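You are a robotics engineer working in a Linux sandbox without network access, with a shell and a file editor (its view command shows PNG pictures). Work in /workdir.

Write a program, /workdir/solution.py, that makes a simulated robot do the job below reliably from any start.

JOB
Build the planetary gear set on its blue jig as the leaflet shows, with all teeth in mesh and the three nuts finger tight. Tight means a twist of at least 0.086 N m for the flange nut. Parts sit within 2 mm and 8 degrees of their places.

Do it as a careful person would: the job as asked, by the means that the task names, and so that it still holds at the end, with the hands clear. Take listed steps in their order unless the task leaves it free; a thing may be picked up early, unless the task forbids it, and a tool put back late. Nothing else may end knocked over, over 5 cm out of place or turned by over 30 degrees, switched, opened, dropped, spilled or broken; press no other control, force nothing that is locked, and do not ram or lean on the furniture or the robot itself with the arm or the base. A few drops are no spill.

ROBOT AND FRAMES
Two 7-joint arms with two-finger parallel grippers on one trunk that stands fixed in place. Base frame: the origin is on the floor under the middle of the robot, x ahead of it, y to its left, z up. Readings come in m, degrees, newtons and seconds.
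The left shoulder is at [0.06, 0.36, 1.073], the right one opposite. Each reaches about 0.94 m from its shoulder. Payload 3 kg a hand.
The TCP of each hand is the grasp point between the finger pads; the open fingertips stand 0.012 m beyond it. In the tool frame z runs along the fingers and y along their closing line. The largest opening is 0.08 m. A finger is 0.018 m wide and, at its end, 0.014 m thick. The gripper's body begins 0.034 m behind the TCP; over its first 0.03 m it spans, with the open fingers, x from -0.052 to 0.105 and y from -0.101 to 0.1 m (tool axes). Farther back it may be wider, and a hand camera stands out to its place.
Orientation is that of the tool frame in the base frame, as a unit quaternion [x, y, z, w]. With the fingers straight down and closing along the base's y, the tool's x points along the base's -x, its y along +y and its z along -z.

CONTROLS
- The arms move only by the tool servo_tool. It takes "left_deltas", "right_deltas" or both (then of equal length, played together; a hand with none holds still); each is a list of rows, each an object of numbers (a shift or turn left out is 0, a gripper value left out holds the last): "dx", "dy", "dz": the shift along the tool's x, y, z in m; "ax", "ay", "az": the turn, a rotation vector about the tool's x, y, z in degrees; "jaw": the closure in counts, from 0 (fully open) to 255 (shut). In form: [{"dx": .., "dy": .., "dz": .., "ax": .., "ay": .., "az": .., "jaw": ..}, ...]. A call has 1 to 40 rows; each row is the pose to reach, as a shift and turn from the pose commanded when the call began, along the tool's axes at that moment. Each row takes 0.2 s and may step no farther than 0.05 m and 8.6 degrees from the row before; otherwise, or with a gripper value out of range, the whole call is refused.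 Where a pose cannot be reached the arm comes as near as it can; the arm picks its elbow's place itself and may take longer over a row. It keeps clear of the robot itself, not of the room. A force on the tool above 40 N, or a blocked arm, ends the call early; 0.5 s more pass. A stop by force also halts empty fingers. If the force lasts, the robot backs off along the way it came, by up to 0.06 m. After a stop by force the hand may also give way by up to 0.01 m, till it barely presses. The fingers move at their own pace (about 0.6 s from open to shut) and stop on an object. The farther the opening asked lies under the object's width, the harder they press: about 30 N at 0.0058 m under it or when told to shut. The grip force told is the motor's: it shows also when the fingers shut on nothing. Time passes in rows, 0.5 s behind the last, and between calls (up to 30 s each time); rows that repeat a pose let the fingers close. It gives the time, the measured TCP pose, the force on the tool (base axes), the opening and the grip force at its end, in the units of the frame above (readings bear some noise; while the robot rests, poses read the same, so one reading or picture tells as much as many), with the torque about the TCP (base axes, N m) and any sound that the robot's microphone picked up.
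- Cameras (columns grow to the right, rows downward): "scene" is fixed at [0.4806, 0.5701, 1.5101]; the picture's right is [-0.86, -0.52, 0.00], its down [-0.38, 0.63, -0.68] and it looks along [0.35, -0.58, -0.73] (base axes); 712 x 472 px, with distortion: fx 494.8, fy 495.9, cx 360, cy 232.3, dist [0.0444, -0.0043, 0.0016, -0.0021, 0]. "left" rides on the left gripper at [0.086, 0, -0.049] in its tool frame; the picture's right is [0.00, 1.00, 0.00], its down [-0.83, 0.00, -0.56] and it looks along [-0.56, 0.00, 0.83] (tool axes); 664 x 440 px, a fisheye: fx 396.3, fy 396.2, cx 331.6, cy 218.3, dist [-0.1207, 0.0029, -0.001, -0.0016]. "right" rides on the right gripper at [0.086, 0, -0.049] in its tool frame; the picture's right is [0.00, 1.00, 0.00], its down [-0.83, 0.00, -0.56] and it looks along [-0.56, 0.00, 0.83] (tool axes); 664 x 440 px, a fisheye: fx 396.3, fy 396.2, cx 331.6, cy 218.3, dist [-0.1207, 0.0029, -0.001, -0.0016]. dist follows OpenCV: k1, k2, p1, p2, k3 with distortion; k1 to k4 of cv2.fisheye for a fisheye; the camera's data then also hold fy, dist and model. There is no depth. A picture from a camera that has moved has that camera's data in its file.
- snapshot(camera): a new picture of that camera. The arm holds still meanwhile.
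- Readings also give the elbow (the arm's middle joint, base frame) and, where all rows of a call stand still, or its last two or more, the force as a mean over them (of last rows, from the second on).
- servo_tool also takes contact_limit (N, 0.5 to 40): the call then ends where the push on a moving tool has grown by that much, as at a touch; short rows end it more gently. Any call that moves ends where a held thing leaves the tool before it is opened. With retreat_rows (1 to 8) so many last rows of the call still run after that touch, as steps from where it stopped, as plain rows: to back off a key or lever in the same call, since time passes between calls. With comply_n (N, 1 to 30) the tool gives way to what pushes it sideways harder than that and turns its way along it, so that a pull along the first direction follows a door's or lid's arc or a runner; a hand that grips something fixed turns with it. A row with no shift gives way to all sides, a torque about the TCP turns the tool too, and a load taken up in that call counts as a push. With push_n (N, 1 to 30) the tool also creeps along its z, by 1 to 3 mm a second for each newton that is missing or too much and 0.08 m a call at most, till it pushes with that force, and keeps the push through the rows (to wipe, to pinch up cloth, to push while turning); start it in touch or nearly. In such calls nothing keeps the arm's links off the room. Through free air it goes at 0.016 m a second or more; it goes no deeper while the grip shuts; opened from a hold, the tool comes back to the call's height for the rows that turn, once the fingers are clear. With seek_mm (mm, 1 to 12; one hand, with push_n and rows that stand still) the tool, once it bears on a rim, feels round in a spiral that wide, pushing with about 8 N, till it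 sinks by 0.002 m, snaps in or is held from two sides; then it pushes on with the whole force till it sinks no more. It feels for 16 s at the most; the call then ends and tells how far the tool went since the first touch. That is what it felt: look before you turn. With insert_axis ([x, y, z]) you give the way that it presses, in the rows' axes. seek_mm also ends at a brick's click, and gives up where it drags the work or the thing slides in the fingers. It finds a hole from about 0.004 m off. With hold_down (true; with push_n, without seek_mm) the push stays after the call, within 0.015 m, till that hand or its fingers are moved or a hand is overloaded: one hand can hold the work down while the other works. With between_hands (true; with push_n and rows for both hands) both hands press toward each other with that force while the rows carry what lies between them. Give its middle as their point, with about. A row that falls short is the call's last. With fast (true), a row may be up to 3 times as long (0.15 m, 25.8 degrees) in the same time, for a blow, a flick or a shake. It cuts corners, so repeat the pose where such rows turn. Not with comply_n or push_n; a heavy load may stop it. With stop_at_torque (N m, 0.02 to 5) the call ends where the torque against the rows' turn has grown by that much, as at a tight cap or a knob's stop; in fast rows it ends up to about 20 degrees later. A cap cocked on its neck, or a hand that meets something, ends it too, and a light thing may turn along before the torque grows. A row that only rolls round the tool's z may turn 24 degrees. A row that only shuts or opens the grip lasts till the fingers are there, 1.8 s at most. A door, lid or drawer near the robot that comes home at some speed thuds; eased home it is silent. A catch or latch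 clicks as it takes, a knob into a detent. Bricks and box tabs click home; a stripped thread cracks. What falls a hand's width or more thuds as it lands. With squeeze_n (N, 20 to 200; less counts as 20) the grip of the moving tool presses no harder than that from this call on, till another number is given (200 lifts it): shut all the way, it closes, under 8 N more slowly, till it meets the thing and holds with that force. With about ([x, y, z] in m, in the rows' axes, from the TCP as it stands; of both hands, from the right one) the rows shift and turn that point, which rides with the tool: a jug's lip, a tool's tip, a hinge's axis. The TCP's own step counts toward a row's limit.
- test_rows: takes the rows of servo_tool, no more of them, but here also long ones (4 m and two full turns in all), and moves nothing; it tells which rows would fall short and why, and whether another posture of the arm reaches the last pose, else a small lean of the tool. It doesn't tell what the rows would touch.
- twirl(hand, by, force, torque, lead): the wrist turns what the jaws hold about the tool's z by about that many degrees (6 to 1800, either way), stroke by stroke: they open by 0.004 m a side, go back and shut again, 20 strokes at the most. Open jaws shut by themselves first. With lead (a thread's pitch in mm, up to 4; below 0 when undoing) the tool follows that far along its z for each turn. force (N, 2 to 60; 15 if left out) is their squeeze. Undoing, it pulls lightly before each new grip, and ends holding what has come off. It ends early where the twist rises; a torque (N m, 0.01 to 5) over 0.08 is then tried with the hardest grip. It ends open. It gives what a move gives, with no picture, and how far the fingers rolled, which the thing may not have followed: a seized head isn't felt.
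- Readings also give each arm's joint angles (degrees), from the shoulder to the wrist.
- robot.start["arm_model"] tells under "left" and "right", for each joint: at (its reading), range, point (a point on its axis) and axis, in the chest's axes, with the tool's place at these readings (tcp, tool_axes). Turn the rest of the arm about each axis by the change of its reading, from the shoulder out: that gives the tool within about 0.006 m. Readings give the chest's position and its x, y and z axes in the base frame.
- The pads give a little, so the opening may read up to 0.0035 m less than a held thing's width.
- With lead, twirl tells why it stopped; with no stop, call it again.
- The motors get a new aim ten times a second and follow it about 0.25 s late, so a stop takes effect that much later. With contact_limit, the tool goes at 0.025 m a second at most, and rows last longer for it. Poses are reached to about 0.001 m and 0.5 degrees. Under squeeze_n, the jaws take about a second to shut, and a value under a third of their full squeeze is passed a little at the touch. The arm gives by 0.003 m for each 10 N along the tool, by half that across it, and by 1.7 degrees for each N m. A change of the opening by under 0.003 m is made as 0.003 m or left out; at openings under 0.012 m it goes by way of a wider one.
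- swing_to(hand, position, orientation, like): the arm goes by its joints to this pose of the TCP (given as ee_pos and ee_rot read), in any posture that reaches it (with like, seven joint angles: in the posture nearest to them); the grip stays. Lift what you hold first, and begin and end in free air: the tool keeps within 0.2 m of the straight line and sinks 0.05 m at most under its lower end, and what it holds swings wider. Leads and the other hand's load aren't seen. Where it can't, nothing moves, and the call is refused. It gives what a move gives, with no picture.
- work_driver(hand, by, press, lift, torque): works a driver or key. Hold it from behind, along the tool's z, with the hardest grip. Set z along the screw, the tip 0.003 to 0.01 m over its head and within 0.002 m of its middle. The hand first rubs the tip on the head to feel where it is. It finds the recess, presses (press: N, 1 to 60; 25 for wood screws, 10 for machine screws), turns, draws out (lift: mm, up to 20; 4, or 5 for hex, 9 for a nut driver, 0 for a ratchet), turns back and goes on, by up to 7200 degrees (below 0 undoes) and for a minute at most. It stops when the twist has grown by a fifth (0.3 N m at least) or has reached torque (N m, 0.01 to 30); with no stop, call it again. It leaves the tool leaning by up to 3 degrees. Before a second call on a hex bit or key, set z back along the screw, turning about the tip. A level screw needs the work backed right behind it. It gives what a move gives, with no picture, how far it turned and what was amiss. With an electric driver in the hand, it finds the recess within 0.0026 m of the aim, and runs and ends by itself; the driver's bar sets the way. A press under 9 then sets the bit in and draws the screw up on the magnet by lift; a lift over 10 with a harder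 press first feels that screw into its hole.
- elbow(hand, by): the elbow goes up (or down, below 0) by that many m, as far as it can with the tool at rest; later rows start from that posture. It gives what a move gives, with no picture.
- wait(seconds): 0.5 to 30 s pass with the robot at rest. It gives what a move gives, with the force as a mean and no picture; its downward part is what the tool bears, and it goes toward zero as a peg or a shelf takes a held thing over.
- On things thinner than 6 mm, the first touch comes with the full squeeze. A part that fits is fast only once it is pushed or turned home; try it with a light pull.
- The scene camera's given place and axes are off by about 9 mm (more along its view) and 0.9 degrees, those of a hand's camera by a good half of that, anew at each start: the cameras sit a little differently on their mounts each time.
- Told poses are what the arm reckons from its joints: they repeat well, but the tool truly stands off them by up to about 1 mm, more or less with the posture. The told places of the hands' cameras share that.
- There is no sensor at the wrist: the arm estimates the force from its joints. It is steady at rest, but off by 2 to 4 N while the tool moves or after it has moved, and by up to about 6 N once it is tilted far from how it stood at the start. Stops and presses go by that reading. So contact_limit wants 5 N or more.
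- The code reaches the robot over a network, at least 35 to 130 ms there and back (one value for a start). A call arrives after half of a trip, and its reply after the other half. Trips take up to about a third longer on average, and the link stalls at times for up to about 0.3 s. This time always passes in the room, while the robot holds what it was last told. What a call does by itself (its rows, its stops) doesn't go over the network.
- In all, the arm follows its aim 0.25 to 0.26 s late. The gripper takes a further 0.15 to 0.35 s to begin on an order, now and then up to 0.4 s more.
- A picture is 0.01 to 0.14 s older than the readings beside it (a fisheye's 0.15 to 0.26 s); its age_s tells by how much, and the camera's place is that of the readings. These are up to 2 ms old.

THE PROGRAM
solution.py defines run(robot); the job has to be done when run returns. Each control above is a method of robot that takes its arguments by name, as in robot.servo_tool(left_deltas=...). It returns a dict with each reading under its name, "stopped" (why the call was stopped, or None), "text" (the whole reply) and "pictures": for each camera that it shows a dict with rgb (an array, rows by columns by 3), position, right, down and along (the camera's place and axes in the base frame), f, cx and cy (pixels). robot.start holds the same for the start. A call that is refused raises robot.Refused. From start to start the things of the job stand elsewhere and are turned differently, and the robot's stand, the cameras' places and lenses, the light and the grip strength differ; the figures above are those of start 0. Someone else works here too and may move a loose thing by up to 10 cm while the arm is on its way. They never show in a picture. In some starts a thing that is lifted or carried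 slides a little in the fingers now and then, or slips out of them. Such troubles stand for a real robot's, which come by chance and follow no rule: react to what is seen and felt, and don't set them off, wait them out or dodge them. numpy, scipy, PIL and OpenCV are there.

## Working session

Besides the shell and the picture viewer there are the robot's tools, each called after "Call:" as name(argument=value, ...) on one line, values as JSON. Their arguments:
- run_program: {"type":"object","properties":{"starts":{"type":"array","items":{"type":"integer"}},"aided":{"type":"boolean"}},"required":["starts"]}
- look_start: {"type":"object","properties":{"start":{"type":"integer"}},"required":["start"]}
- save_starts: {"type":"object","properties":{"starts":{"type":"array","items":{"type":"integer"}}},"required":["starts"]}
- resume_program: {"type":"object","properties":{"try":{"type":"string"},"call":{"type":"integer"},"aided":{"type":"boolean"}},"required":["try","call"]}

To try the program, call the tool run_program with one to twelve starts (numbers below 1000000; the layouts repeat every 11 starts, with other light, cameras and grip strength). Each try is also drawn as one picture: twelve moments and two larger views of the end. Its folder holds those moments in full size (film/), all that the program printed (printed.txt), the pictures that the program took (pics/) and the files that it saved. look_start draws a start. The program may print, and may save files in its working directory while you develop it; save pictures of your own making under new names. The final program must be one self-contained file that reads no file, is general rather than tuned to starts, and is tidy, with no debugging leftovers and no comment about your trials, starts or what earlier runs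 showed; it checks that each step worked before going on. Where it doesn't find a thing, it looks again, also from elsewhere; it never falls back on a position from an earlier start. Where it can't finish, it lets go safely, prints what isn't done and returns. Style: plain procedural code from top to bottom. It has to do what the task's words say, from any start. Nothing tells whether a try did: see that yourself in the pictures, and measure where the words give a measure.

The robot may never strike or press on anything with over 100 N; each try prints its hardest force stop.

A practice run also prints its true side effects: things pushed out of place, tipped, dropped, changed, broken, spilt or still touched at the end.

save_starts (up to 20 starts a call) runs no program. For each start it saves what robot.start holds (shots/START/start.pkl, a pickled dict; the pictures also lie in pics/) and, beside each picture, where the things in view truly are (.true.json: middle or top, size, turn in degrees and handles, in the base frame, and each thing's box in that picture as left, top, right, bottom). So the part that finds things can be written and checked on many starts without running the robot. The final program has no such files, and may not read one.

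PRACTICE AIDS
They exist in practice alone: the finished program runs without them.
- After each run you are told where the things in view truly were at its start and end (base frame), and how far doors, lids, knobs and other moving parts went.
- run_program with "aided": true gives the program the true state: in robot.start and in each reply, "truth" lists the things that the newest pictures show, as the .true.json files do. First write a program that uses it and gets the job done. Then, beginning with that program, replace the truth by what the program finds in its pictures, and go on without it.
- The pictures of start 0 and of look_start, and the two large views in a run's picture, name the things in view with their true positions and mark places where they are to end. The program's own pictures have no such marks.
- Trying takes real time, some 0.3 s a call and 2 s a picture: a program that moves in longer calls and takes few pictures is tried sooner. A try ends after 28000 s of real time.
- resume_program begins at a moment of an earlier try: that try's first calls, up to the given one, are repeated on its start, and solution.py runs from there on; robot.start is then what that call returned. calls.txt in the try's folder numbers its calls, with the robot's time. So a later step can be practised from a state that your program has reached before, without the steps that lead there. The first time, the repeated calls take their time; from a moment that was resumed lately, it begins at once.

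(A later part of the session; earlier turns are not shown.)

```bash
cd /workdir && cat src/40_models.py src/50_match.py src/55_calib.py
```

```text
# ---------------------------------------------------------------- shapes (in mm)

def disc(radius, middle=(0, 0), corners=64):
    return circle(radius, 0, corners, middle)[:, :2]


def repeated(outline, times):
    """A closed outline made of one piece that is repeated round the axis."""
    return np.vstack([np.asarray(outline) @ spin(360 * k / times)[:2, :2].T for k in range(times)])


def toothed(teeth, flank):
    """A gear's outline from (radius, half width) pairs that run from a tooth's foot to its tip."""
    return repeated([(x, -y) for x, y in flank] + list(flank[::-1]), teeth)


def layers(kind):
    """A thing as a stack of (outline, holes, bottom, top)."""
    pins = disc(PIN_CIRCLE / MM, corners=3)
    arm = [(11, -19)] + [pins[0] + spin(angle)[:2, 0] * 10 for angle in np.linspace(-75, 75, 11)]
    return {
        "washer": [(disc(18.5), [disc(8.2)], 0, 2)],
        "bearing": [(disc(8.6), [disc(6.2)], 0, 18)],
        "planet": [(toothed(15, [(14.4, 1.2), (17, 0.9), (18.6, 0.3)]), [disc(9.2)], 0, 18)],
        "sun": [(toothed(24, [(24.5, 1.3), (27, 1.0), (28.9, 0.3)]), [], 0, 18),
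                (disc(12), [], 18, 35.5), (disc(10.5), [], 35.5, 58)],
        "ring": [(disc(68.7), [toothed(54, [(63.6, 1.9), (58.7, 0.4)])], 0, 18)],
        "plate": [(repeated(arm, 3), [disc(12.5)] + [disc(4.4, pin) for pin in pins], 0, 5),
                  (disc(17), [disc(12.5)], 5, 17)],
        "hub": [(disc(17), [disc(12.5)], 5, 17)],
        "nut": [(disc(8.5), [], 0, 1.5), (disc(7.4, corners=6), [], 1.5, 8.5), (disc(6.1), [disc(4)], 8.5, 11)],
    }[kind]


def along_outline(outline, height, spacing):
    """Evenly spaced points on a closed outline, each with its direction, as rows of six."""
    closed = np.vstack([outline, outline[:1]])
    sides = np.diff(closed, axis=0)
    run_length = np.r_[0, np.cumsum(norm(sides))]
    stations = np.arange(spacing / 2, run_length[-1], spacing)
    side = np.searchsorted(run_length, stations) - 1
    direction = unit(sides[side])
    points = closed[side] + direction * (stations - run_length[side])[:, None]
    return np.c_[points * MM, np.full(len(side), height * MM), direction, np.zeros(len(side))]


@lru_cache(None)
def edges(kind):
    """The sharp edges of a thing."""
    if kind == "jig":
        washers = [along_outline(disc(12, pin), 0, 1.5) for pin in disc(PIN_CIRCLE / MM, corners=3)]
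        return np.vstack(washers + [along_outline(disc(60.75), 0, 3)])
    spacing = {"ring": 2.3, "plate": 2.0, "hub": 2.0, "sun": 1.7}.get(kind, 1.2)
    return np.vstack([along_outline(line, height, spacing)
                      for outline, holes, bottom, top in layers(kind)
                      for line in [outline] + holes for height in (bottom, top)
                      if height == top or line is outline and len(line) <= 64])


@lru_cache(None)
def solid(kind):
    """A thing as half-millimetre cells [z, y, x], with its axis in the middle."""
    cells = np.zeros((120, 301, 301), bool)
    for outline, holes, bottom, top in layers(kind):
        section = np.zeros(cells.shape[1:], np.uint8)
        cv2.fillPoly(section, [np.round(line * 2 + 150).astype(np.int32) for line in [outline] + holes], 1)
        cells[int(2 * bottom) + 1:int(2 * top)] |= cv2.erode(section, np.ones((3, 3))) > 0
    return cells


def hand_boxes(gap):
    """The hand as boxes (low corner, high corner) in the tool's frame, the fingers first."""
    half = gap / 2 / MM
    finger = np.array([[(-9, half, -9), (9, half + 14, FINGERTIP / MM)],
                       [(-10, half + 2, -20), (10, half + 20, -9)],
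                       [(-11, half + 2, -36), (11, half + 27, -20)]])
    body = [[(-20, -101, -44), (20, 101, -34)], [(-25, -102, -66), (25, 102, -44)],
            [(-32, -104, -110), (32, 104, -66)],
            [(-52, -22, -90), (-28, 22, -37)], [(73, -15, -85), (107, 15, -44)],
            [(-55, -55, -260), (55, 55, -110)]]
    return np.concatenate([finger, np.sort(finger * [1, -1, 1], axis=1), body]) * MM


# ---------------------------------------------------------------- matching shapes to pictures

def open_area(view):
    """1 where a hand camera sees past the fingers and the dark corners of its lens."""
    if not hasattr(view, "open"):
        area = np.zeros(view.colour.shape[:2], np.uint8)
        cv2.circle(area, (int(view.lens["cx"]), int(view.lens["cy"])), int(0.52 * area.shape[1]), 1, -1)
        area[:3], area[-3:], area[:, :3], area[:, -3:] = 0, 0, 0, 0
        for box in hand_boxes(view.gap)[:6]:
            corners = np.stack(np.meshgrid(*box.T), -1).reshape(-1, 3)
            pixels = project(view, transform(view.tool, corners))
            cv2.fillConvexPoly(area, cv2.convexHull(np.round(pixels).astype(np.int32)), 0)
        view.open = area
    return view.open


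def edge_field(view):
    """The direction of the edge at each pixel as a doubled angle, fading out where there is only grain."""
    if not hasattr(view, "field"):
        down, right = np.gradient(view.colour, axis=(0, 1))
        energy = (right ** 2 + down ** 2).sum(-1)
        doubled = np.dstack([(right ** 2 - down ** 2).sum(-1), 2 * (right * down).sum(-1)])
        view.strength = energy / (energy + 6 * np.median(energy))
        level = 0.5 * (energy + cv2.GaussianBlur(energy, (0, 0), 2.5)) + 6 * np.median(energy)
        view.field = doubled / level[..., None]
    return view.field


def behind_jig(points, eye):
    """Which points the jig's drum hides from an eye."""
    back = inverse(world.jig)
    points, eye = transform(back, points), transform(back, eye)
    crossing = points + (eye - points) * (-points[..., 2] / (eye[2] - points[..., 2]))[..., None]
    return (points[..., 2] < -8 * MM) & (np.minimum(norm(crossing[..., :2]), norm(points[..., :2])) < 0.073)


def flanks(kind, eye):
    """Lines along a round part: its two outlines and, seen from the side, its needles, splines or teeth."""
    steepness = abs(unit(eye)[2])
    if steepness >= {"bearing": 0.94, "sun": 0.94, "planet": 0.5}.get(kind, 0):
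        return np.zeros((0, 6))
    radius, bottom, top = {"bearing": (8.7, 2, 17), "sun": (10.5, 37, 57), "planet": (18.4, 1.5, 17)}[kind]
    angles = np.array([-87, 87] + [-40, -20, 0, 20, 40] * int(steepness < 0.5))
    angles, heights = np.meshgrid(np.radians(heading(eye) + angles), np.arange(bottom, top, 1.2))
    points = np.c_[radius * np.cos(angles.ravel()), radius * np.sin(angles.ravel()), heights.ravel()]
    return np.c_[points * MM, np.tile(UP, (len(points), 1))]


def hidden_by(kind, pose, points, eye):
    """Which points a part hides from an eye."""
    back = inverse(pose)
    points, eye = transform(back, points), transform(back, eye)
    rays = points[:, None] / MM + unit(eye - points)[:, None] * np.r_[1, 1.5, 2, 3, 4, 6:64:4][:, None]
    x, y, z = np.clip(np.round(rays * 2 + [150, 150, 0]), 0, [300, 300, 119]).astype(int).T
    return solid(kind)[z, y, x].any(0)


def visible_edges(kind, pose, view):
    """The edges of a thing at this pose that a view can show; faces seen edge-on count for little."""
    eye = camera(view)[:3, 3]
    local_eye = transform(inverse(pose), eye)
    edge_on = abs(unit(local_eye - UP * 10 * MM)[2]) < 0.35 and kind not in ("bearing", "nut")
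    lines = np.vstack([edges(kind)[::5 if edge_on else 1], flanks(kind, local_eye)])
    points = transform(pose, lines[:, :3])
    seen = sample(open_area(view), project(view, points)[None])[0] > 0
    if kind in RADIUS:
        seen &= ~hidden_by(kind, pose, points, eye) & ~behind_jig(points, eye)
    for other, where in view.blockers:
        if other != kind and norm(where[:3, 3] - pose[:3, 3]) < 0.1:
            seen &= ~hidden_by(other, where, points, eye)
    return lines[seen]


def edge_pixels(view, pose, lines):
    """Where edges lie in a picture, and their normals there."""
    pixels = project(view, transform(pose, lines[:, :3]))
    tangent = unit(project(view, transform(pose, lines[:, :3] + 0.1 * MM * lines[:, 3:])) - pixels)
    return pixels, tangent[:, ::-1] * [1, -1]


def agreement(kind, pose, views, offsets=np.zeros((1, 3))):
    """How well the pictures' edges run along those of a thing (0 to about 1), for each shift of its pose."""
    total, count = np.zeros(len(offsets)), 0
    for view in views:
        lines = visible_edges(kind, pose, view)
        if len(lines):
            pixels, normal = edge_pixels(view, pose, lines)
            moved = project(view, transform(pose, lines[:, :3]) + MM * np.eye(3)[:, None])
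            places = pixels + np.tensordot(offsets / MM, moved - pixels, 1)
            doubled = np.c_[normal[:, 0] ** 2 - normal[:, 1] ** 2, 2 * normal[:, 0] * normal[:, 1]]
            total += sample(edge_field(view), places).reshape(len(offsets), -1) @ doubled.ravel()
            count += len(lines)
    return total / max(count, min(0.7 * len(edges(kind)), 120))


def offset_grid(half_size, step):
    return level_grid(np.eye(4), half_size, half_size, step).reshape(-1, 3)


def search(kind, poses, views, offsets, keep=1):
    """The best few of these poses, each at its best shift."""
    found = []
    for pose in poses:
        scores = agreement(kind, pose, views, offsets)
        found.append((scores.max(), shifted(pose, offsets[scores.argmax()])))
    return sorted(found, key=lambda entry: -entry[0])[:keep]


def nearest_edges(view, pixels, normal, span, by_hue):
    """How far along each normal the picture's edge lies, and how clear it is."""
    steps = np.arange(-span - 0.5, span + 0.51, 0.25)
    places = pixels[:, None] + steps[:, None] * normal[:, None]
    colour = cv2.remap(view.colour, places.astype(np.float32), None, cv2.INTER_CUBIC)
    change = colour[:, 4:] - colour[:, :-4]
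    slope = abs(change[..., 0] - change[..., 2]) if by_hue else norm(change)
    doubled = np.c_[normal[:, 0] ** 2 - normal[:, 1] ** 2, 2 * normal[:, 0] * normal[:, 1]]
    aligned = np.clip((sample(edge_field(view), places[:, 2:-2]) * doubled[:, None]).sum(-1), 0, 1)
    peaks = slope >= ndimage.maximum_filter1d(slope, 7, axis=1)
    peaks[:, [0, -1]] = False
    merit = peaks * np.sqrt(slope) * aligned * (1 - 0.5 * (steps[2:-2] / span) ** 2)
    rows, best = np.arange(len(pixels)), merit.argmax(1)
    return steps[2:-2][best], (aligned * peaks)[rows, best]


def fit(kind, pose, views, spread, prior=None, axes=np.eye(4), spans=(4, 3, 2, 2)):
    """Pull a pose onto the pictures' edges.

    `spread` says how far it is expected to lie from `prior`, in mm and degrees along `axes`,
    a frame that rides on the thing.
    """
    def stepped(step):
        return nudged(pose @ axes, step) @ inverse(axes)

    prior = pose if prior is None else prior
    for span in spans:
        rows, errors, weights = [np.zeros((0, 6))], [[]], [[]]
        for view in views:
            lines = visible_edges(kind, pose, view)
            if len(lines):
                pixels, normal = edge_pixels(view, pose, lines)
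                error, weight = nearest_edges(view, pixels, normal, span, kind in ("jig", "washer"))
                moved = [project(view, transform(stepped(step), lines[:, :3])) for step in 0.1 * np.eye(6)]
                rows.append(((moved - pixels) * normal).sum(-1).T / 0.1)
                errors.append(error)
                weights.append(weight)
        rows, errors, weights = np.vstack(rows), np.concatenate(errors), np.concatenate(weights)
        pull = difference(pose @ axes, prior @ axes)
        stiffness = 2.0 / np.square(spread)
        step = np.zeros(6)
        for scale in (span, span / 2, span / 3, span / 3):
            trust = weights / (1 + ((errors - rows @ step) / scale) ** 2) ** 2
            step = np.linalg.solve(rows.T @ (rows * trust[:, None]) + np.diag(stiffness),
                                   rows.T @ (trust * errors) + stiffness * pull)
        pose = stepped(step)
    return agreement(kind, pose, views)[0], pose


# ---------------------------------------------------------------- the jig and the cameras

def jig_in_view(view):
    """The jig's pose as a single picture shows it, and how well that matches."""
    middles, pixels = circle(PIN_CIRCLE, count=3), []
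    for middle in middles:
        grid = level_grid(world.jig @ frame(middle), 0.04, 0.04, 0.5 * MM)
        bronze = warmth(sample(view.colour, project(view, grid))) > 0.15
        score = ring_mean(bronze, 7 * MM, 12 * MM, 0.5 * MM) - ring_mean(bronze, 12.5 * MM, 16 * MM, 0.5 * MM)
        pixels.append(project(view, grid.reshape(-1, 3)[score.argmax()]))

    def misfit(step):
        seen = project(view, transform(nudged(world.jig, step), middles))
        return np.r_[(seen - pixels).ravel(), step / [10, 10, 10, 1, 1, 2]]

    rough = nudged(world.jig, least_squares(misfit, np.zeros(6), loss="soft_l1").x)
    return fit("jig", rough, [view], [9, 9, 9, 2, 2, 2], spans=(8, 5, 3, 2, 2))


def calibrate(views, height_spread):
    """Find the jig's pose and how the hand cameras really sit on their mounts."""
    sightings = []
    for view in views:
        score, pose = jig_in_view(view)
        if score > 0.55:
            sightings.append((view, inverse(camera(view)) @ pose))
    if any(sum(view.name == hand for view, _ in sightings) < 3 for hand in {view.name for view in views}):
        raise Setback("the jig does not show clearly")

    def unpack(values):
        jig = nudged(world.jig, np.r_[values[:3], 0, 0, values[3]])
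        return jig, {"left": nudged(np.eye(4), values[4:10]), "right": nudged(np.eye(4), values[10:])}

    def misfit(values):
        jig, mount = unpack(values)
        errors = [values / np.r_[50, 50, height_spread / MM, 10, ([4] * 3 + [0.5] * 3) * 2]]
        for view, seen in sightings:
            errors.append(difference(jig, view.told @ mount[view.name] @ seen) / ([0.3] * 3 + [0.2] * 3))
        return np.concatenate(errors)

    world.jig, mount = unpack(least_squares(misfit, np.zeros(16), loss="soft_l1", f_scale=2).x)
    world.mount.update(mount)
    for view in views:
        del view.open
```

```bash
cd /workdir && cat src/60_find.py src/65_survey.py
```

```text
# ---------------------------------------------------------------- finding the parts

def corner_map(view):
    """High where edges of several directions lie close together, as they do along a row of teeth."""
    field = edge_field(view)
    return cv2.GaussianBlur(norm(field), (0, 0), 5) - norm(cv2.GaussianBlur(field, (0, 0), 5))


def map_table(views):
    """Lay the views over a grid on the table: its colour, its edges and its corners."""
    grid = level_grid(world.jig @ frame([0, 0, TABLE]), 0.32, 0.56, MAP_CELL)
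    tops, total, layer = grid + UP * 18 * MM, 1e-9, 0
    for view in views:
        corners, eye = corner_map(view), camera(view)[:3, 3]
        low, high = project(view, grid), project(view, tops)
        area = cv2.erode(open_area(view), np.ones((15, 15)))
        weight = sample(area, low) * sample(area, high) * ~behind_jig(grid, eye) * unit(eye - grid)[..., 2] ** 10
        cues = np.dstack([corners, view.strength, warmth(view.colour) > 0.18]).astype(np.float32)
        layer = layer + weight[..., None] * np.dstack([sample(view.colour, low), sample(cues, high)])
        total = total + weight[..., None]
    red, green, blue, corners, outlines, bronze = np.moveaxis(layer / total, -1, 0)
    greenish = (green > red) & (2 * green - red - blue > 0.075 * (red + green + blue))
    patches, _ = ndimage.label(ndimage.binary_opening(greenish, iterations=2))
    bare = (patches > 0) & (np.bincount(patches.ravel())[patches] > 4000)
    hull = cv2.convexHull(np.argwhere(bare)[:, ::-1].astype(np.int32))
    inside = cv2.fillConvexPoly(np.zeros(bare.shape, np.uint8), hull, 1) > 0
    return SimpleNamespace(grid=grid, local=transform(inverse(world.jig), grid), bare=bare, inside=inside,
                           corners=corners, outlines=outlines, bronze=bronze)


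def find_furnishing(table):
    """Mark the boards on the map, and the leaflet that leans away behind the jig."""
    ahead, across = table.local[..., 0], table.local[..., 1]
    covered = ndimage.grey_opening(table.inside & ~table.bare, size=(45, 45))
    foot = ahead[covered & (ahead > 0.11) & (abs(across) < 0.05)].min(initial=0.32)
    row = covered & (abs(ahead - foot - 0.015) < MAP_CELL)
    patches, _ = ndimage.label(row)
    width = across[row & (patches == patches[abs(across) < MAP_CELL].max())]
    table.leaflet = (foot, width.min(initial=0), width.max(initial=0))
    table.inside &= (ahead < foot) | (across < table.leaflet[1]) | (across > table.leaflet[2])
    table.boards = covered & table.inside


def best_views(views, kind, point, count=3):
    """The views that show a place best: whole, from near by and from above."""
    rim = point + circle(RADIUS[kind], count=12)

    def merit(view):
        eye = camera(view)[:3, 3]
        seen = sample(open_area(view), project(view, rim)[None])[0] * ~behind_jig(rim, eye)
        return seen.mean() ** 2 * unit(eye - point)[2] ** 2 / norm(eye - point)

    merits = np.array([merit(view) for view in views])
    return [views[index] for index in np.argsort(-merits)[:count] if merits[index] >= 0.3 * merits.max()]


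def middle_of(kind, pose):
    return transform(pose, UP * HEIGHT[kind] / 2)


def phases(kind):
    return np.arange(0, PERIOD[kind], np.degrees(2.7 * MM / RADIUS[kind]))


def standing_poses(kind, spot):
    """A part upright on the table, on a board or on a peg."""
    return [frame(spot + UP * height * MM, spin(angle)) for height in (0, 9, 18) for angle in phases(kind)]


def lying_pose(kind, spot, angle):
    """A part on its side, with its axis along a heading."""
    return frame(spot + UP * RADIUS[kind], spin(angle) @ turn([0, 90, 0])) @ frame(-UP * HEIGHT[kind] / 2)


def lying_poses(kind, spot):
    return [lying_pose(kind, spot + UP * height * MM, angle)
            for height in (0, 9) for angle in range(0, 180 if kind == "bearing" else 360, 15)]


def propped_poses(kind, pose, floors, lifts):
    """A part with one side up on a board or on another part, so that its middle is lifted by some mm."""
    pivot, poses = min(HEIGHT[kind], 18 * MM), []
    for floor in floors:
        for lift in [lift * MM for lift in lifts if lift * MM < 0.55 * RADIUS[kind]]:
            top, angle = np.r_[pose[:2, 3], floor + lift + pivot], np.degrees(np.arcsin(lift / RADIUS[kind]))
            poses += [frame(top, turn(axis) @ pose[:3, :3]) @ frame(-UP * pivot) for axis in circle(angle, count=8)]
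    return poses


def steadied(kind, pose):
    """The pose made upright where it leans by no more than the pictures can tell."""
    if np.radians(lean(pose)) * RADIUS[kind] > 1.2 * MM:
        return pose
    return frame(middle_of(kind, pose) - UP * HEIGHT[kind] / 2, spin(heading(pose[:3, 0])))


def likeness(kind, pose, views):
    """About 1 where the pictures show this part at this pose."""
    usual = {"washer": 1.1, "bearing": 0.72, "planet": 0.65, "sun": 0.55,
             "ring": 0.65, "plate": 0.9, "hub": 0.9, "nut": 0.55}
    return agreement(kind, pose, views)[0] / usual[kind]


def bore_doubt(kind, pose, views):
    """Above 0 where a standing bearing or nut lacks the dark bore that tells the two apart."""
    if kind not in ("bearing", "nut") or lean(pose) > 45:
        return 0
    bore = 6.2 if kind == "bearing" else 4
    rims = transform(pose, [circle((bore + side) * MM, HEIGHT[kind]) for side in (-1.1, 1.1)])
    inner, outer = np.hstack([sample(view.colour, project(view, rims)).sum(-1) for view in views])
    return 2 * max(0, 0.2 - np.mean((outer - inner) / (outer + inner + 1)))


def line_doubt(kind, pose, views):
    """Above 0 where a lying part matches as well to both sides, as it does along a straight edge."""
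    if lean(pose) < 45:
        return 0
    ways = spin(heading(pose[:3, 2])).T[:2] * (2 * RADIUS[kind] + 5 * MM)
    return max(0, max(min(likeness(kind, shifted(pose, side * way), views) for side in (-1, 1)) for way in ways) - 0.15)


def is_bare_peg(pose):
    """Whether a match sits in one of the pegs that the nuts and the washer stood on."""
    return any(norm((peg - pose[:3, 3])[:2]) < 6 * MM and pose[2, 3] < peg[2] - 4 * MM for peg in world.pegs)


def match(kind, spot, views, fallen=False):
    """The best match for a part near a spot, with its likeness as the score; a fallen part may lie anyhow."""
    views = best_views(views, kind, spot + UP * 15 * MM)
    found = search(kind, standing_poses(kind, spot), views, offset_grid(12 * MM, 1.2 * MM), keep=3)
    if RADIUS[kind] > 15 * MM:
        floors, lifts = ([0, 8 * MM, 16 * MM], [5.6, 9.3, 15, 20]) if fallen else ([0], [5.6])
        propped = [other for _, pose in found for other in propped_poses(kind, pose, spot[2] + np.array(floors), lifts)]
        found += search(kind, propped, views, offset_grid(6 * MM, 1.2 * MM), keep=2 + 2 * fallen)
    if kind == "bearing" or fallen and kind in ("planet", "sun", "nut"):
        found += search(kind, lying_poses(kind, spot), views, offset_grid(12 * MM, 1.2 * MM), keep=1 + fallen)
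    return best_fit(kind, found, views)


def match_roughly(kind, pose, views):
    """The best match for a part whose place and lean are roughly known."""
    views = best_views(views, kind, middle_of(kind, pose))
    top = frame(UP * HEIGHT[kind])
    poses = [pose @ top @ frame(rotation=turn(axis) @ spin(angle)) @ inverse(top)
             for axis in np.vstack([np.zeros(3), circle(4, count=6)]) for angle in phases(kind)]
    return best_fit(kind, search(kind, poses, views, offset_grid(3.6 * MM, 1.2 * MM), keep=3), views)


def best_fit(kind, found, views):
    """The best of these search results, once each is pulled onto the pictures' edges."""
    poses = [fit(kind, pose, views, [3, 3, 3, 3, 3, 10], spans=(5, 3, 2, 2))[1] for _, pose in found]
    scores = [likeness(kind, pose, views) - bore_doubt(kind, pose, views) - line_doubt(kind, pose, views)
              - is_bare_peg(pose) for pose in poses]
    return SimpleNamespace(kind=kind, pose=steadied(kind, poses[np.argmax(scores)]), score=max(scores))


def best_first(matches):
    return sorted(matches, key=lambda part: -part.score)


def footprint(part, table):
    """The cells of the map that a part covers."""
    outline = cKDTree(transform(part.pose, edges(part.kind)[:, :3])[:, :2])
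    near = outline.query(table.grid[..., :2], distance_upper_bound=0.01)[0] < 6 * MM
    return near if part.kind == "ring" else ndimage.binary_fill_holes(near)


def free_cells(parts, table):
    """The cells of the map that are within reach and that neither the jig nor these parts cover."""
    bolts = norm(abs(table.local[..., :2]) - 0.069) < 9 * MM
    stretch = np.min([norm((table.grid - SHOULDER[hand])[..., :2]) for hand in HANDS], axis=0)
    covered = np.any([bolts] + [footprint(part, table) for part in parts], axis=0)
    return table.inside & (norm(table.local[..., :2]) > 0.076) & (stretch < 0.97) & ~covered


def candidates(kind, count, views, table, free, fallen=False):
    """Matches for a part on the free cells, tried at the most promising spots till `count` are good."""
    small = table.outlines + 3 * table.corners
    cue, inner, outer = {"ring": (table.corners, 58, 68), "sun": (small if fallen else table.corners, 18, 29),
                         "planet": (small if fallen else table.corners, 10, 19), "washer": (table.bronze, 9, 19),
                         "plate": (table.outlines, 10, 19), "bearing": (small, 0, 10), "nut": (small, 0, 9)}[kind]
    promise = ring_mean(cue * free, inner * MM, outer * MM, MAP_CELL)
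    promise -= 0.4 * ring_mean(cue * free, RADIUS[kind] + 5 * MM, RADIUS[kind] + 13 * MM, MAP_CELL)
    matches = []
    for _ in range(10 if fallen else 25):
        spot = table.grid.reshape(-1, 3)[promise.argmax()]
        promise[norm(table.grid - spot) < 16 * MM] = -1
        part = match(kind, spot, views, fallen)
        middle = middle_of(kind, part.pose)
        twins = [other for other in matches if norm((middle_of(kind, other.pose) - middle)[:2]) < 12 * MM]
        on_free_cell = kind == "ring" or free.flat[norm((table.grid - middle)[..., :2]).argmin()]
        if on_free_cell and free[footprint(part, table)].mean() > 0.4:
            matches = [other for other in matches if all(other is not twin for twin in twins)]
            matches.append(best_first(twins + [part])[0])
        if sum(other.score > 0.85 for other in matches) >= count:
            break
    return best_first(matches)


def find_parts(kinds, views, table):
    """The loose parts of these kinds; the plainest go first and claim their room."""
    parts = []
    for kind in ("ring", "sun", "planet", "washer", "plate", "bearing", "nut"):
        count = kinds.count(kind)
        if count:
            found = candidates(kind, count, views, table, free_cells(parts, table))
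            parts += [part for part in found[:count] if part.score > 0.55]
    return parts


def find_ring(views, table):
    """Matches for the ring however it leans, where a circle of its size runs through the most corners."""
    cell = 2 * MAP_CELL
    points = np.stack([table.grid[::2, ::2] + UP * height for height in np.arange(10 * MM, 0.11, cell)], 2)
    rows, cue, total = points.reshape(len(points), -1, 3), 0, 1e-9
    for view in views:
        pixels = project(view, rows)
        weight = sample(open_area(view), pixels) * unit(camera(view)[:3, 3] - rows)[..., 2] ** 6
        cue, total = cue + weight * sample(np.minimum(corner_map(view), 0.3), pixels), total + weight
    cue = (cue / total).reshape(points.shape[:3]) * table.inside[::2, ::2, None]
    windows = np.lib.stride_tricks.sliding_window_view(np.pad(cue.astype(np.float32), 16), cue.shape)
    found = []
    for axis in np.vstack([circle(tilt, count=1 + tilt * 3 // 2) for tilt in range(0, 46, 4)]):
        steps = np.round(circle(61 * MM, count=40) @ turn(axis).T / cell).astype(int) + 16
        votes = sum(windows[tuple(step)] for step in steps)
        top = frame(points.reshape(-1, 3)[votes.argmax()], world.jig[:3, :3] @ turn(axis))
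        found.append(SimpleNamespace(score=votes.max(), pose=top @ frame(-UP * HEIGHT["ring"])))
    return best_first(match_roughly("ring", rough.pose, views) for rough in best_first(found)[:8])


def find_on_jig(kind, views):
    """Matches for a part that lies askew on the jig or leans against it."""
    spots = offset_grid(0.12, 24 * MM)
    spots = transform(world.jig, spots[norm(spots) < 0.07 + 0.8 * RADIUS[kind]])
    heights = {"plate": (-20, 0, 20), "nut": (0, 15)}.get(kind, [0])
    matches = best_first(match("hub" if kind == "plate" else kind, spot + UP * height * MM, views, fallen=True)
                         for spot in spots for height in heights)
    if kind == "plate":
        matches = [match_roughly(kind, hub.pose, views) for hub in matches[:8]]
    taken = [part.pose[:3, 3] for part in world.built if part.kind == kind]
    if RADIUS[kind] < 15 * MM:
        taken += list(transform(world.jig, np.vstack([circle(PIN_CIRCLE, count=3), np.zeros(3)])))
    return best_first(part for part in matches
                      if all(norm((place - middle_of(kind, part.pose))[:2]) > 10 * MM for place in taken))

# ---------------------------------------------------------------- looking round

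def look_from(hand, pose, gap=FULL_GAP):
    travel(hand, pose, gap)
    return look(hand)


def circle_jig(hand):
    """Pictures of the jig from several sides."""
    middle = world.jig[:3, 3]
    across = spin(outward(hand, middle))[:, 1]
    stations = ((0, 0.16, 0), (-70, 0.11, 0), (0, 0.13, -0.09), (0, 0.11, 0), (0, 0.13, 0.09),
                (70, 0.11, 0), (-150 * SIDE[hand], 0.11, 0))
    return [look_from(hand, viewpoint(hand, middle + aside * across, height, roll))
            for roll, height, aside in stations]


def press_post(hand):
    """Press lightly on the jig's middle post with the shut fingers."""
    over_post = transform(world.jig, UP * (POST_TOP + FINGERTIP + 18 * MM))
    travel(hand, frame(over_post, pointing_down(outward(hand, over_post))), gap=0)
    if not feel(hand, -UP * 36 * MM, step=2 * MM):
        raise Setback("the jig's post is not where the pictures show it")
    servo(hand, [tool(hand)] * 3, push_n=7, hold_down=True)


def find_jig():
    """Find the jig, touch its post for the height, and set both hand cameras right on it."""
    views = [make_view(name, picture) for name, picture in world.robot.start["pictures"].items()]
    world.jig = frame(spot_jig(views, (0.65, 0), 0.6, np.arange(0.6, 0.95, 0.01), 5 * MM)[1])
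    hand = nearer_hand(world.jig[:3, 3])
    views = circle_jig(hand)
    _, middle = spot_jig(views, world.jig[:3, 3], 0.16, world.jig[2, 3] + np.arange(-0.03, 0.03, 2 * MM), 2 * MM)
    world.jig = frame(middle, spin(wrap(pin_heading(views, middle), 120)))
    calibrate(views, 5 * MM)
    press_post(hand)
    world.jig[2, 3] = tool(hand)[2, 3] - FINGERTIP - POST_TOP
    calibrate(views + circle_jig(other_hand(hand)), 0.1 * MM)
    world.calibrated = True


def survey():
    """Look over the whole table for the parts that are not built in yet, each time from other sides."""
    views = []
    roll = (0, 25, -25)[world.surveys % 3]
    world.surveys += 1
    for hand in sorted(HANDS, key=lambda hand: norm(tool(hand)[:3, 3] - world.jig[:3, 3])):
        for row, across in enumerate((0.07, 0.22, 0.37)):
            for ahead in (-0.15, 0, 0.14)[::(-1) ** row]:
                target = transform(world.jig, [ahead, across * SIDE[hand], TABLE])
                views.append(look_from(hand, viewpoint(hand, target, 0.16, roll, slant=28)))
    world.table = map_table(views)
    find_furnishing(world.table)
    wanted = ORDER[len(world.built):]
    world.loose = find_parts(wanted, views, world.table)
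    world.pegs += [part.pose[:3, 3] for part in world.loose if part.kind in ("washer", "nut")
                   and part.pose[2, 3] > world.jig[2, 3] + TABLE + 15 * MM]
    if len(sure_parts(wanted[0])) < wanted.count(wanted[0]):
        hunt(wanted[0], views)
    world.stale = False


def sure_parts(kind):
    return [part for part in world.loose if part.kind == kind and part.score >= SURE]


def look_closely(point):
    hand = nearer_hand(point)
    return [look_from(hand, viewpoint(hand, point, travel_height() - point[2], roll, slant=25))
            for roll in (-70, 0, 70)]


def hunt(kind, views):
    """Look closely for a missing part: where the survey hints at it, on its seat and on the jig."""
    world.loose = [part for part in world.loose if part.kind != kind] + sure_parts(kind)
    free = free_cells([part for part in world.loose if part.score >= SURE], world.table)
    if kind == "ring":
        hints = find_ring(views, world.table)[:1]
    else:
        hints = candidates(kind, 1, views, world.table, free, fallen=True)[:3]
    found = []
    for hint in hints:
        if hint.score > 0.3 and all(part.score < 0.85 for part in found):
            middle = middle_of(kind, hint.pose)
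            views = look_closely(middle)
            found += [match_roughly(kind, hint.pose, views),
                      match(kind, np.r_[middle[:2], world.jig[2, 3] + TABLE], views, fallen=True)]
    if all(part.score < 0.85 or norm((part.pose - world.jig)[:2, 3]) < 0.01 for part in found):
        seat = seat_for(kind)
        views = look_closely(world.jig[:3, 3])
        scores, poses = zip(*[fit_on_seat(kind, seat, view) for view in views])
        if np.mean(scores) > 0.65:
            return note_built(kind, frame(seat[:3, 3], poses[np.argmax(scores)][:3, :3]))
        found += find_ring(views, world.table) if kind == "ring" else find_on_jig(kind, views)
    for part in best_first(found)[:1]:
        if part.score > 0.55:
            part.score = SURE
            world.loose.append(part)
```

```bash
cd /workdir && cat src/70_plan.py
```

```text
# ---------------------------------------------------------------- choosing a grip

# How each part is gripped: its width there, the heights to pinch it at, and the steps round its axis
# between grips that are alike, with the turns that give different ones.
WIDTH = {"washer": 38 * MM, "bearing": 18 * MM, "planet": 37.5 * MM, "sun": 21 * MM,
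         "ring": 10.5 * MM, "plate": 34 * MM, "nut": 13 * MM}
PINCH_HEIGHTS = {"washer": [1], "bearing": [9.5, 14.5], "planet": [9.5, 14.5], "sun": [42],
                 "ring": [6], "plate": [12.5], "nut": [8.2]}
GRIP_STEP = {"washer": 15, "bearing": 15, "planet": 24, "sun": 15, "ring": 360 / 27, "plate": 120, "nut": 60}
GRIP_TURNS = {"planet": [6, 18], "ring": [360 / 108], "plate": range(0, 120, 15)}
RELEASE_HEIGHTS = {"washer": [7, 11], "bearing": [0, 6], "planet": [0, 6], "ring": [16.5]}
COST_LIMIT = 6.5
TILTS = (0, 8, 15, 22, 30, 38, 45, 52, -8, -15, -22, -30, -38, -45)


@lru_cache(None)
def shell(kind):
    """Points on the sides of a part."""
    return np.vstack([along_outline(line, height, 3)[:, :3]
                      for outline, holes, bottom, top in layers(kind) for line in [outline] + holes
                      for height in np.linspace(bottom, top, int((top - bottom) / 7) + 2)])


def leaflet_points():
    foot, right, left = world.table.leaflet
    length, across = (axis.ravel() for axis in np.meshgrid(np.arange(0, 0.31, 0.008), np.linspace(right, left, 45)))
    slope = np.radians(24)
    return transform(world.jig, np.c_[foot + length * np.sin(slope), across, TABLE + length * np.cos(slope)])


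def fixture_points():
    """Points on the jig, the boards with their pegs and the leaflet."""
    square = level_grid(np.eye(4), 0.08, 0.08, 5 * MM).reshape(-1, 3)
    jig = [square + UP * (TABLE + 10 * MM), square[norm(square) < 0.07] - UP * 2 * MM, circle(8 * MM, POST_TOP, 12)]
    jig += [circle(0.072, height * MM, 120) for height in (0, -10, -20)]
    jig += [circle(8 * MM, TABLE + 18 * MM, 12, (x, y)) for x in (-0.069, 0.069) for y in (-0.069, 0.069)]
    jig += [circle((6 if height < 20 else 4) * MM, height * MM, 10, pin)
            for pin in circle(PIN_CIRCLE, count=3) for height in (10, 19, 28, 37)]
    boards = world.table.grid[::2, ::2][ndimage.binary_dilation(world.table.boards)[::2, ::2]]
    pegs = [peg + circle(7 * MM, count=10) for peg in world.pegs]
    return np.vstack([transform(world.jig, np.vstack(jig)), boards + UP * BOARD_THICKNESS, leaflet_points()] + pegs)


def obstacles(moving):
    """Points on everything but the part that is being moved."""
    parts = [transform(part.pose, shell(part.kind)) for part in world.loose + world.built if part is not moving]
    return np.vstack([fixture_points()] + parts)


def clearance(pose, gap, points):
    """The room between the hand and the table or these points; its body is given more than the fingers."""
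    boxes = hand_boxes(gap)
    middles, halves = boxes.mean(1), (boxes[:, 1] - boxes[:, 0]) / 2
    local = transform(inverse(pose), points)
    local = local[(abs(local[:, :2]) < 0.125).all(1)]
    room = (abs(local[:, None] - middles) - halves).max(-1).min(0, initial=1)
    headroom = transform(pose, middles)[:, 2] - halves @ abs(pose[2, :3]) - world.jig[2, 3] - TABLE
    return min(room[:6].min(), np.minimum(room, headroom)[6:].min() - 3 * MM)


def above(points, pose, kind):
    """The points near a part at this pose that stand higher than what it rests on."""
    floor = transform(pose, shell(kind))[:, 2].min()
    return points[(points[:, 2] > floor + 2.5 * MM) & (norm(points - pose[:3, 3]) < 0.3)]


def easiest(hand, poses, gap, points, limit=np.inf):
    """The cost and the index of the tool pose with the most room and the least strain."""
    poses = np.array(poses)
    spare = np.minimum(spare_reach(hand, poses), spare_reach(hand, raised(poses, 0.12)))
    strain = 1.5 * np.exp(-np.maximum(spare, 0) / 0.008) + (wrist_roll(hand, poses)[0] / 170) ** 4
    strain[spare < 2 * MM] = np.inf
    best = (np.inf, 0)
    for index in np.argsort(strain):
        if strain[index] >= min(best[0], limit):
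            break
        room = clearance(poses[index], gap, points)
        if room > 0.5 * MM:
            best = min(best, (strain[index] + 5 * np.exp(-room / (2.5 * MM)) + distrust(poses[index]), index))
    return best


def distrust(pose):
    """The cost of a tool pose for being like ones that have failed."""
    return sum(6 * np.exp(-(norm(turn_vector(failed[:3, :3].T @ pose[:3, :3])) / 25) ** 2)
               for failed in world.failed if norm(failed[:2, 3] - pose[:2, 3]) < 0.03)


def stance(part):
    """An upright frame under a part to lay grips out in; a lying part runs along its x."""
    if lean(part.pose) < 50:
        return part.pose
    return frame(middle_of(part.kind, part.pose) - UP * RADIUS[part.kind], spin(heading(part.pose[:3, 2])))


def lies_flat(part):
    """Whether this is the washer, off its peg, so that only the very fingertips can get at it."""
    return part.kind == "washer" and part.pose[2, 3] < world.jig[2, 3] + TABLE + 13 * MM


def pinching(part, angle, tilt, height, ahead=0.0):
    """The tool pose that pinches a part near the lowest corner of the pads."""
    wall = 63.5 if part.kind == "ring" else 0
    corner = 4.8 * np.cos(np.radians(tilt)) + (9 - 4 * abs(tilt) / 45) * np.sin(np.radians(abs(tilt)))
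    if lies_flat(part):
        height, ahead = corner, -5 * np.sign(tilt)
    elif part.kind != "washer":
        height = max(height, corner + 1.2)
    pads = frame(np.array([ahead, wall, height]) * MM, pointing_down(0, tilt))
    return stance(part) @ frame(rotation=spin(angle)) @ pads @ frame(np.array([4 * tilt / 45, 0, -7.5]) * MM)


def right_way_up(kind, pose, upward):
    """The pose of a part, turned end over end if both ends are alike and its z points the other way."""
    if kind in REVERSIBLE and pose[:3, 2] @ upward < 0:
        return pose @ frame(UP * HEIGHT[kind], turn([180, 0, 0]))
    return pose


def grip_styles(part):
    """Ways to hold a part, the best first, each as its cost and the tool poses that hold it alike."""
    kind, styles = part.kind, []
    for tilt in TILTS:
        if lean(part.pose) >= 50:
            poses = [pinching(part, angle, tilt, RADIUS[kind] / MM, 3 * np.sign(tilt)) for angle in (0, 180)]
            styles += [(6 - abs(tilt) / 15, poses)] * (kind == "bearing")
            continue
        for rank, height in enumerate(PINCH_HEIGHTS[kind]):
            for first in GRIP_TURNS.get(kind, [0]):
                poses = [pinching(part, first + angle, tilt, height) for angle in np.arange(0, 359, GRIP_STEP[kind])]
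                styles.append((((tilt - 5) / 25) ** 2 + 1.5 * rank, poses))
    return sorted(styles, key=lambda style: style[0])


def make_plan(cost, part, hand, pose, aside=0.0):
    """A pick. With `aside` the jaws come down wide and off-centre, and sweep the part to their middle."""
    held = right_way_up(part.kind, part.pose, -pose[:3, 2])
    return SimpleNamespace(cost=cost, part=part, hand=hand, grip=inverse(held) @ pose,
                           approach=inverse(stance(part)) @ pose @ frame([0, aside, 0]),
                           gap=WIDTH[part.kind] + 8 * MM + 2 * abs(aside))


def plan_release(kind, hand, grip, goals, points, limit=np.inf):
    """The cost of the best goal for a held part, that goal, and how far over it the part is let go."""
    best = (np.inf, None, 0)
    for rank, height in enumerate(RELEASE_HEIGHTS.get(kind, [0])):
        poses = [raised(goal, height * MM) @ grip for goal in goals]
        cost, index = easiest(hand, poses, WIDTH[kind] + 6 * MM, points, min(limit, best[0]) - rank)
        best = min(best, (cost + rank, goals[index], height * MM), key=lambda entry: entry[0])
    return best


def plan_carry(parts, goals):
    """The best pick from which one of these parts can go straight to one of its goals, or None."""
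    best = None
    for part in parts:
        kind, points = part.kind, obstacles(part)
        near_part, near_goal = above(points, part.pose, kind), above(points, goals[0], kind)
        for cost, poses in grip_styles(part):
            for hand in HANDS:
                limit = (best.cost if best else COST_LIMIT) - cost
                taking, index = easiest(hand, poses, WIDTH[kind] + 8 * MM, near_part, limit)
                if taking < limit:
                    plan = make_plan(cost + taking, part, hand, poses[index])
                    plan.cost += plan_release(kind, hand, plan.grip, goals, near_goal, limit - taking)[0]
                    best = plan if plan.cost < limit + cost else best
    return best


def plan_righting(part):
    """A slanting pick of a lying part from which it can be stood up, or None."""
    plans, points = [], above(obstacles(part), part.pose, part.kind)
    for tilt in (52, 45, 38, -38, -45, -52):
        poses = [pinching(part, angle, tilt, RADIUS[part.kind] / MM, 3 * np.sign(tilt)) for angle in (0, 180)]
        poses = [pose for pose in poses if part.kind in REVERSIBLE or pose[:3, 2] @ part.pose[:3, 2] < 0]
        for hand in HANDS if poses else ():
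            cost, index = easiest(hand, poses, WIDTH[part.kind] + 8 * MM, points)
            plans.append(make_plan(cost + (52 - abs(tilt)) / 10, part, hand, poses[index]))
    return min((plan for plan in plans if plan.cost < COST_LIMIT), key=lambda plan: plan.cost, default=None)


def plan_fetch(part):
    """The roomiest pick of a part that is hemmed in or far away, wherever it may go from there."""
    kind, hand, lying = part.kind, nearer_hand(part.pose[:3, 3]), lean(part.pose) >= 50
    righting = lying and plan_righting(part)
    if righting:
        return righting
    points = above(obstacles(part), part.pose, kind)
    heights = [RADIUS[kind] / MM] if lying else PINCH_HEIGHTS[kind]
    sweep = 26 if kind == "bearing" else 0.1

    def plan_for(values):
        angle, tilt, height, ahead, aside = values
        angle -= wrap(angle, 180) * 0.9 * lying + wrap(angle, 60) * (kind == "nut" and not lying)
        return make_plan(0, part, hand, pinching(part, angle, tilt, height, ahead), aside * MM)

    def cost(values):
        plan = plan_for(values)
        pose = stance(part) @ plan.approach
        room = min(clearance(pose, plan.gap, points), spare_reach(hand, pose)) / MM
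        oddness = np.sum(np.square((values[1:] - [0, heights[0], 0, 0]) / [40, 7, 6, 35]))
        return (5 * np.exp(-room / 2.5) if room > 0 else 5 - 2 * room) + oddness + distrust(pose)

    bounds = [(0, 360), (-45, 55), (heights[0], heights[-1] + 1.5), (-4, 4), (-sweep, sweep)]
    found = differential_evolution(cost, bounds, maxiter=50, popsize=16, seed=0, polish=False)
    plan = plan_for(found.x)
    plan.cost = found.fun
    return plan
```

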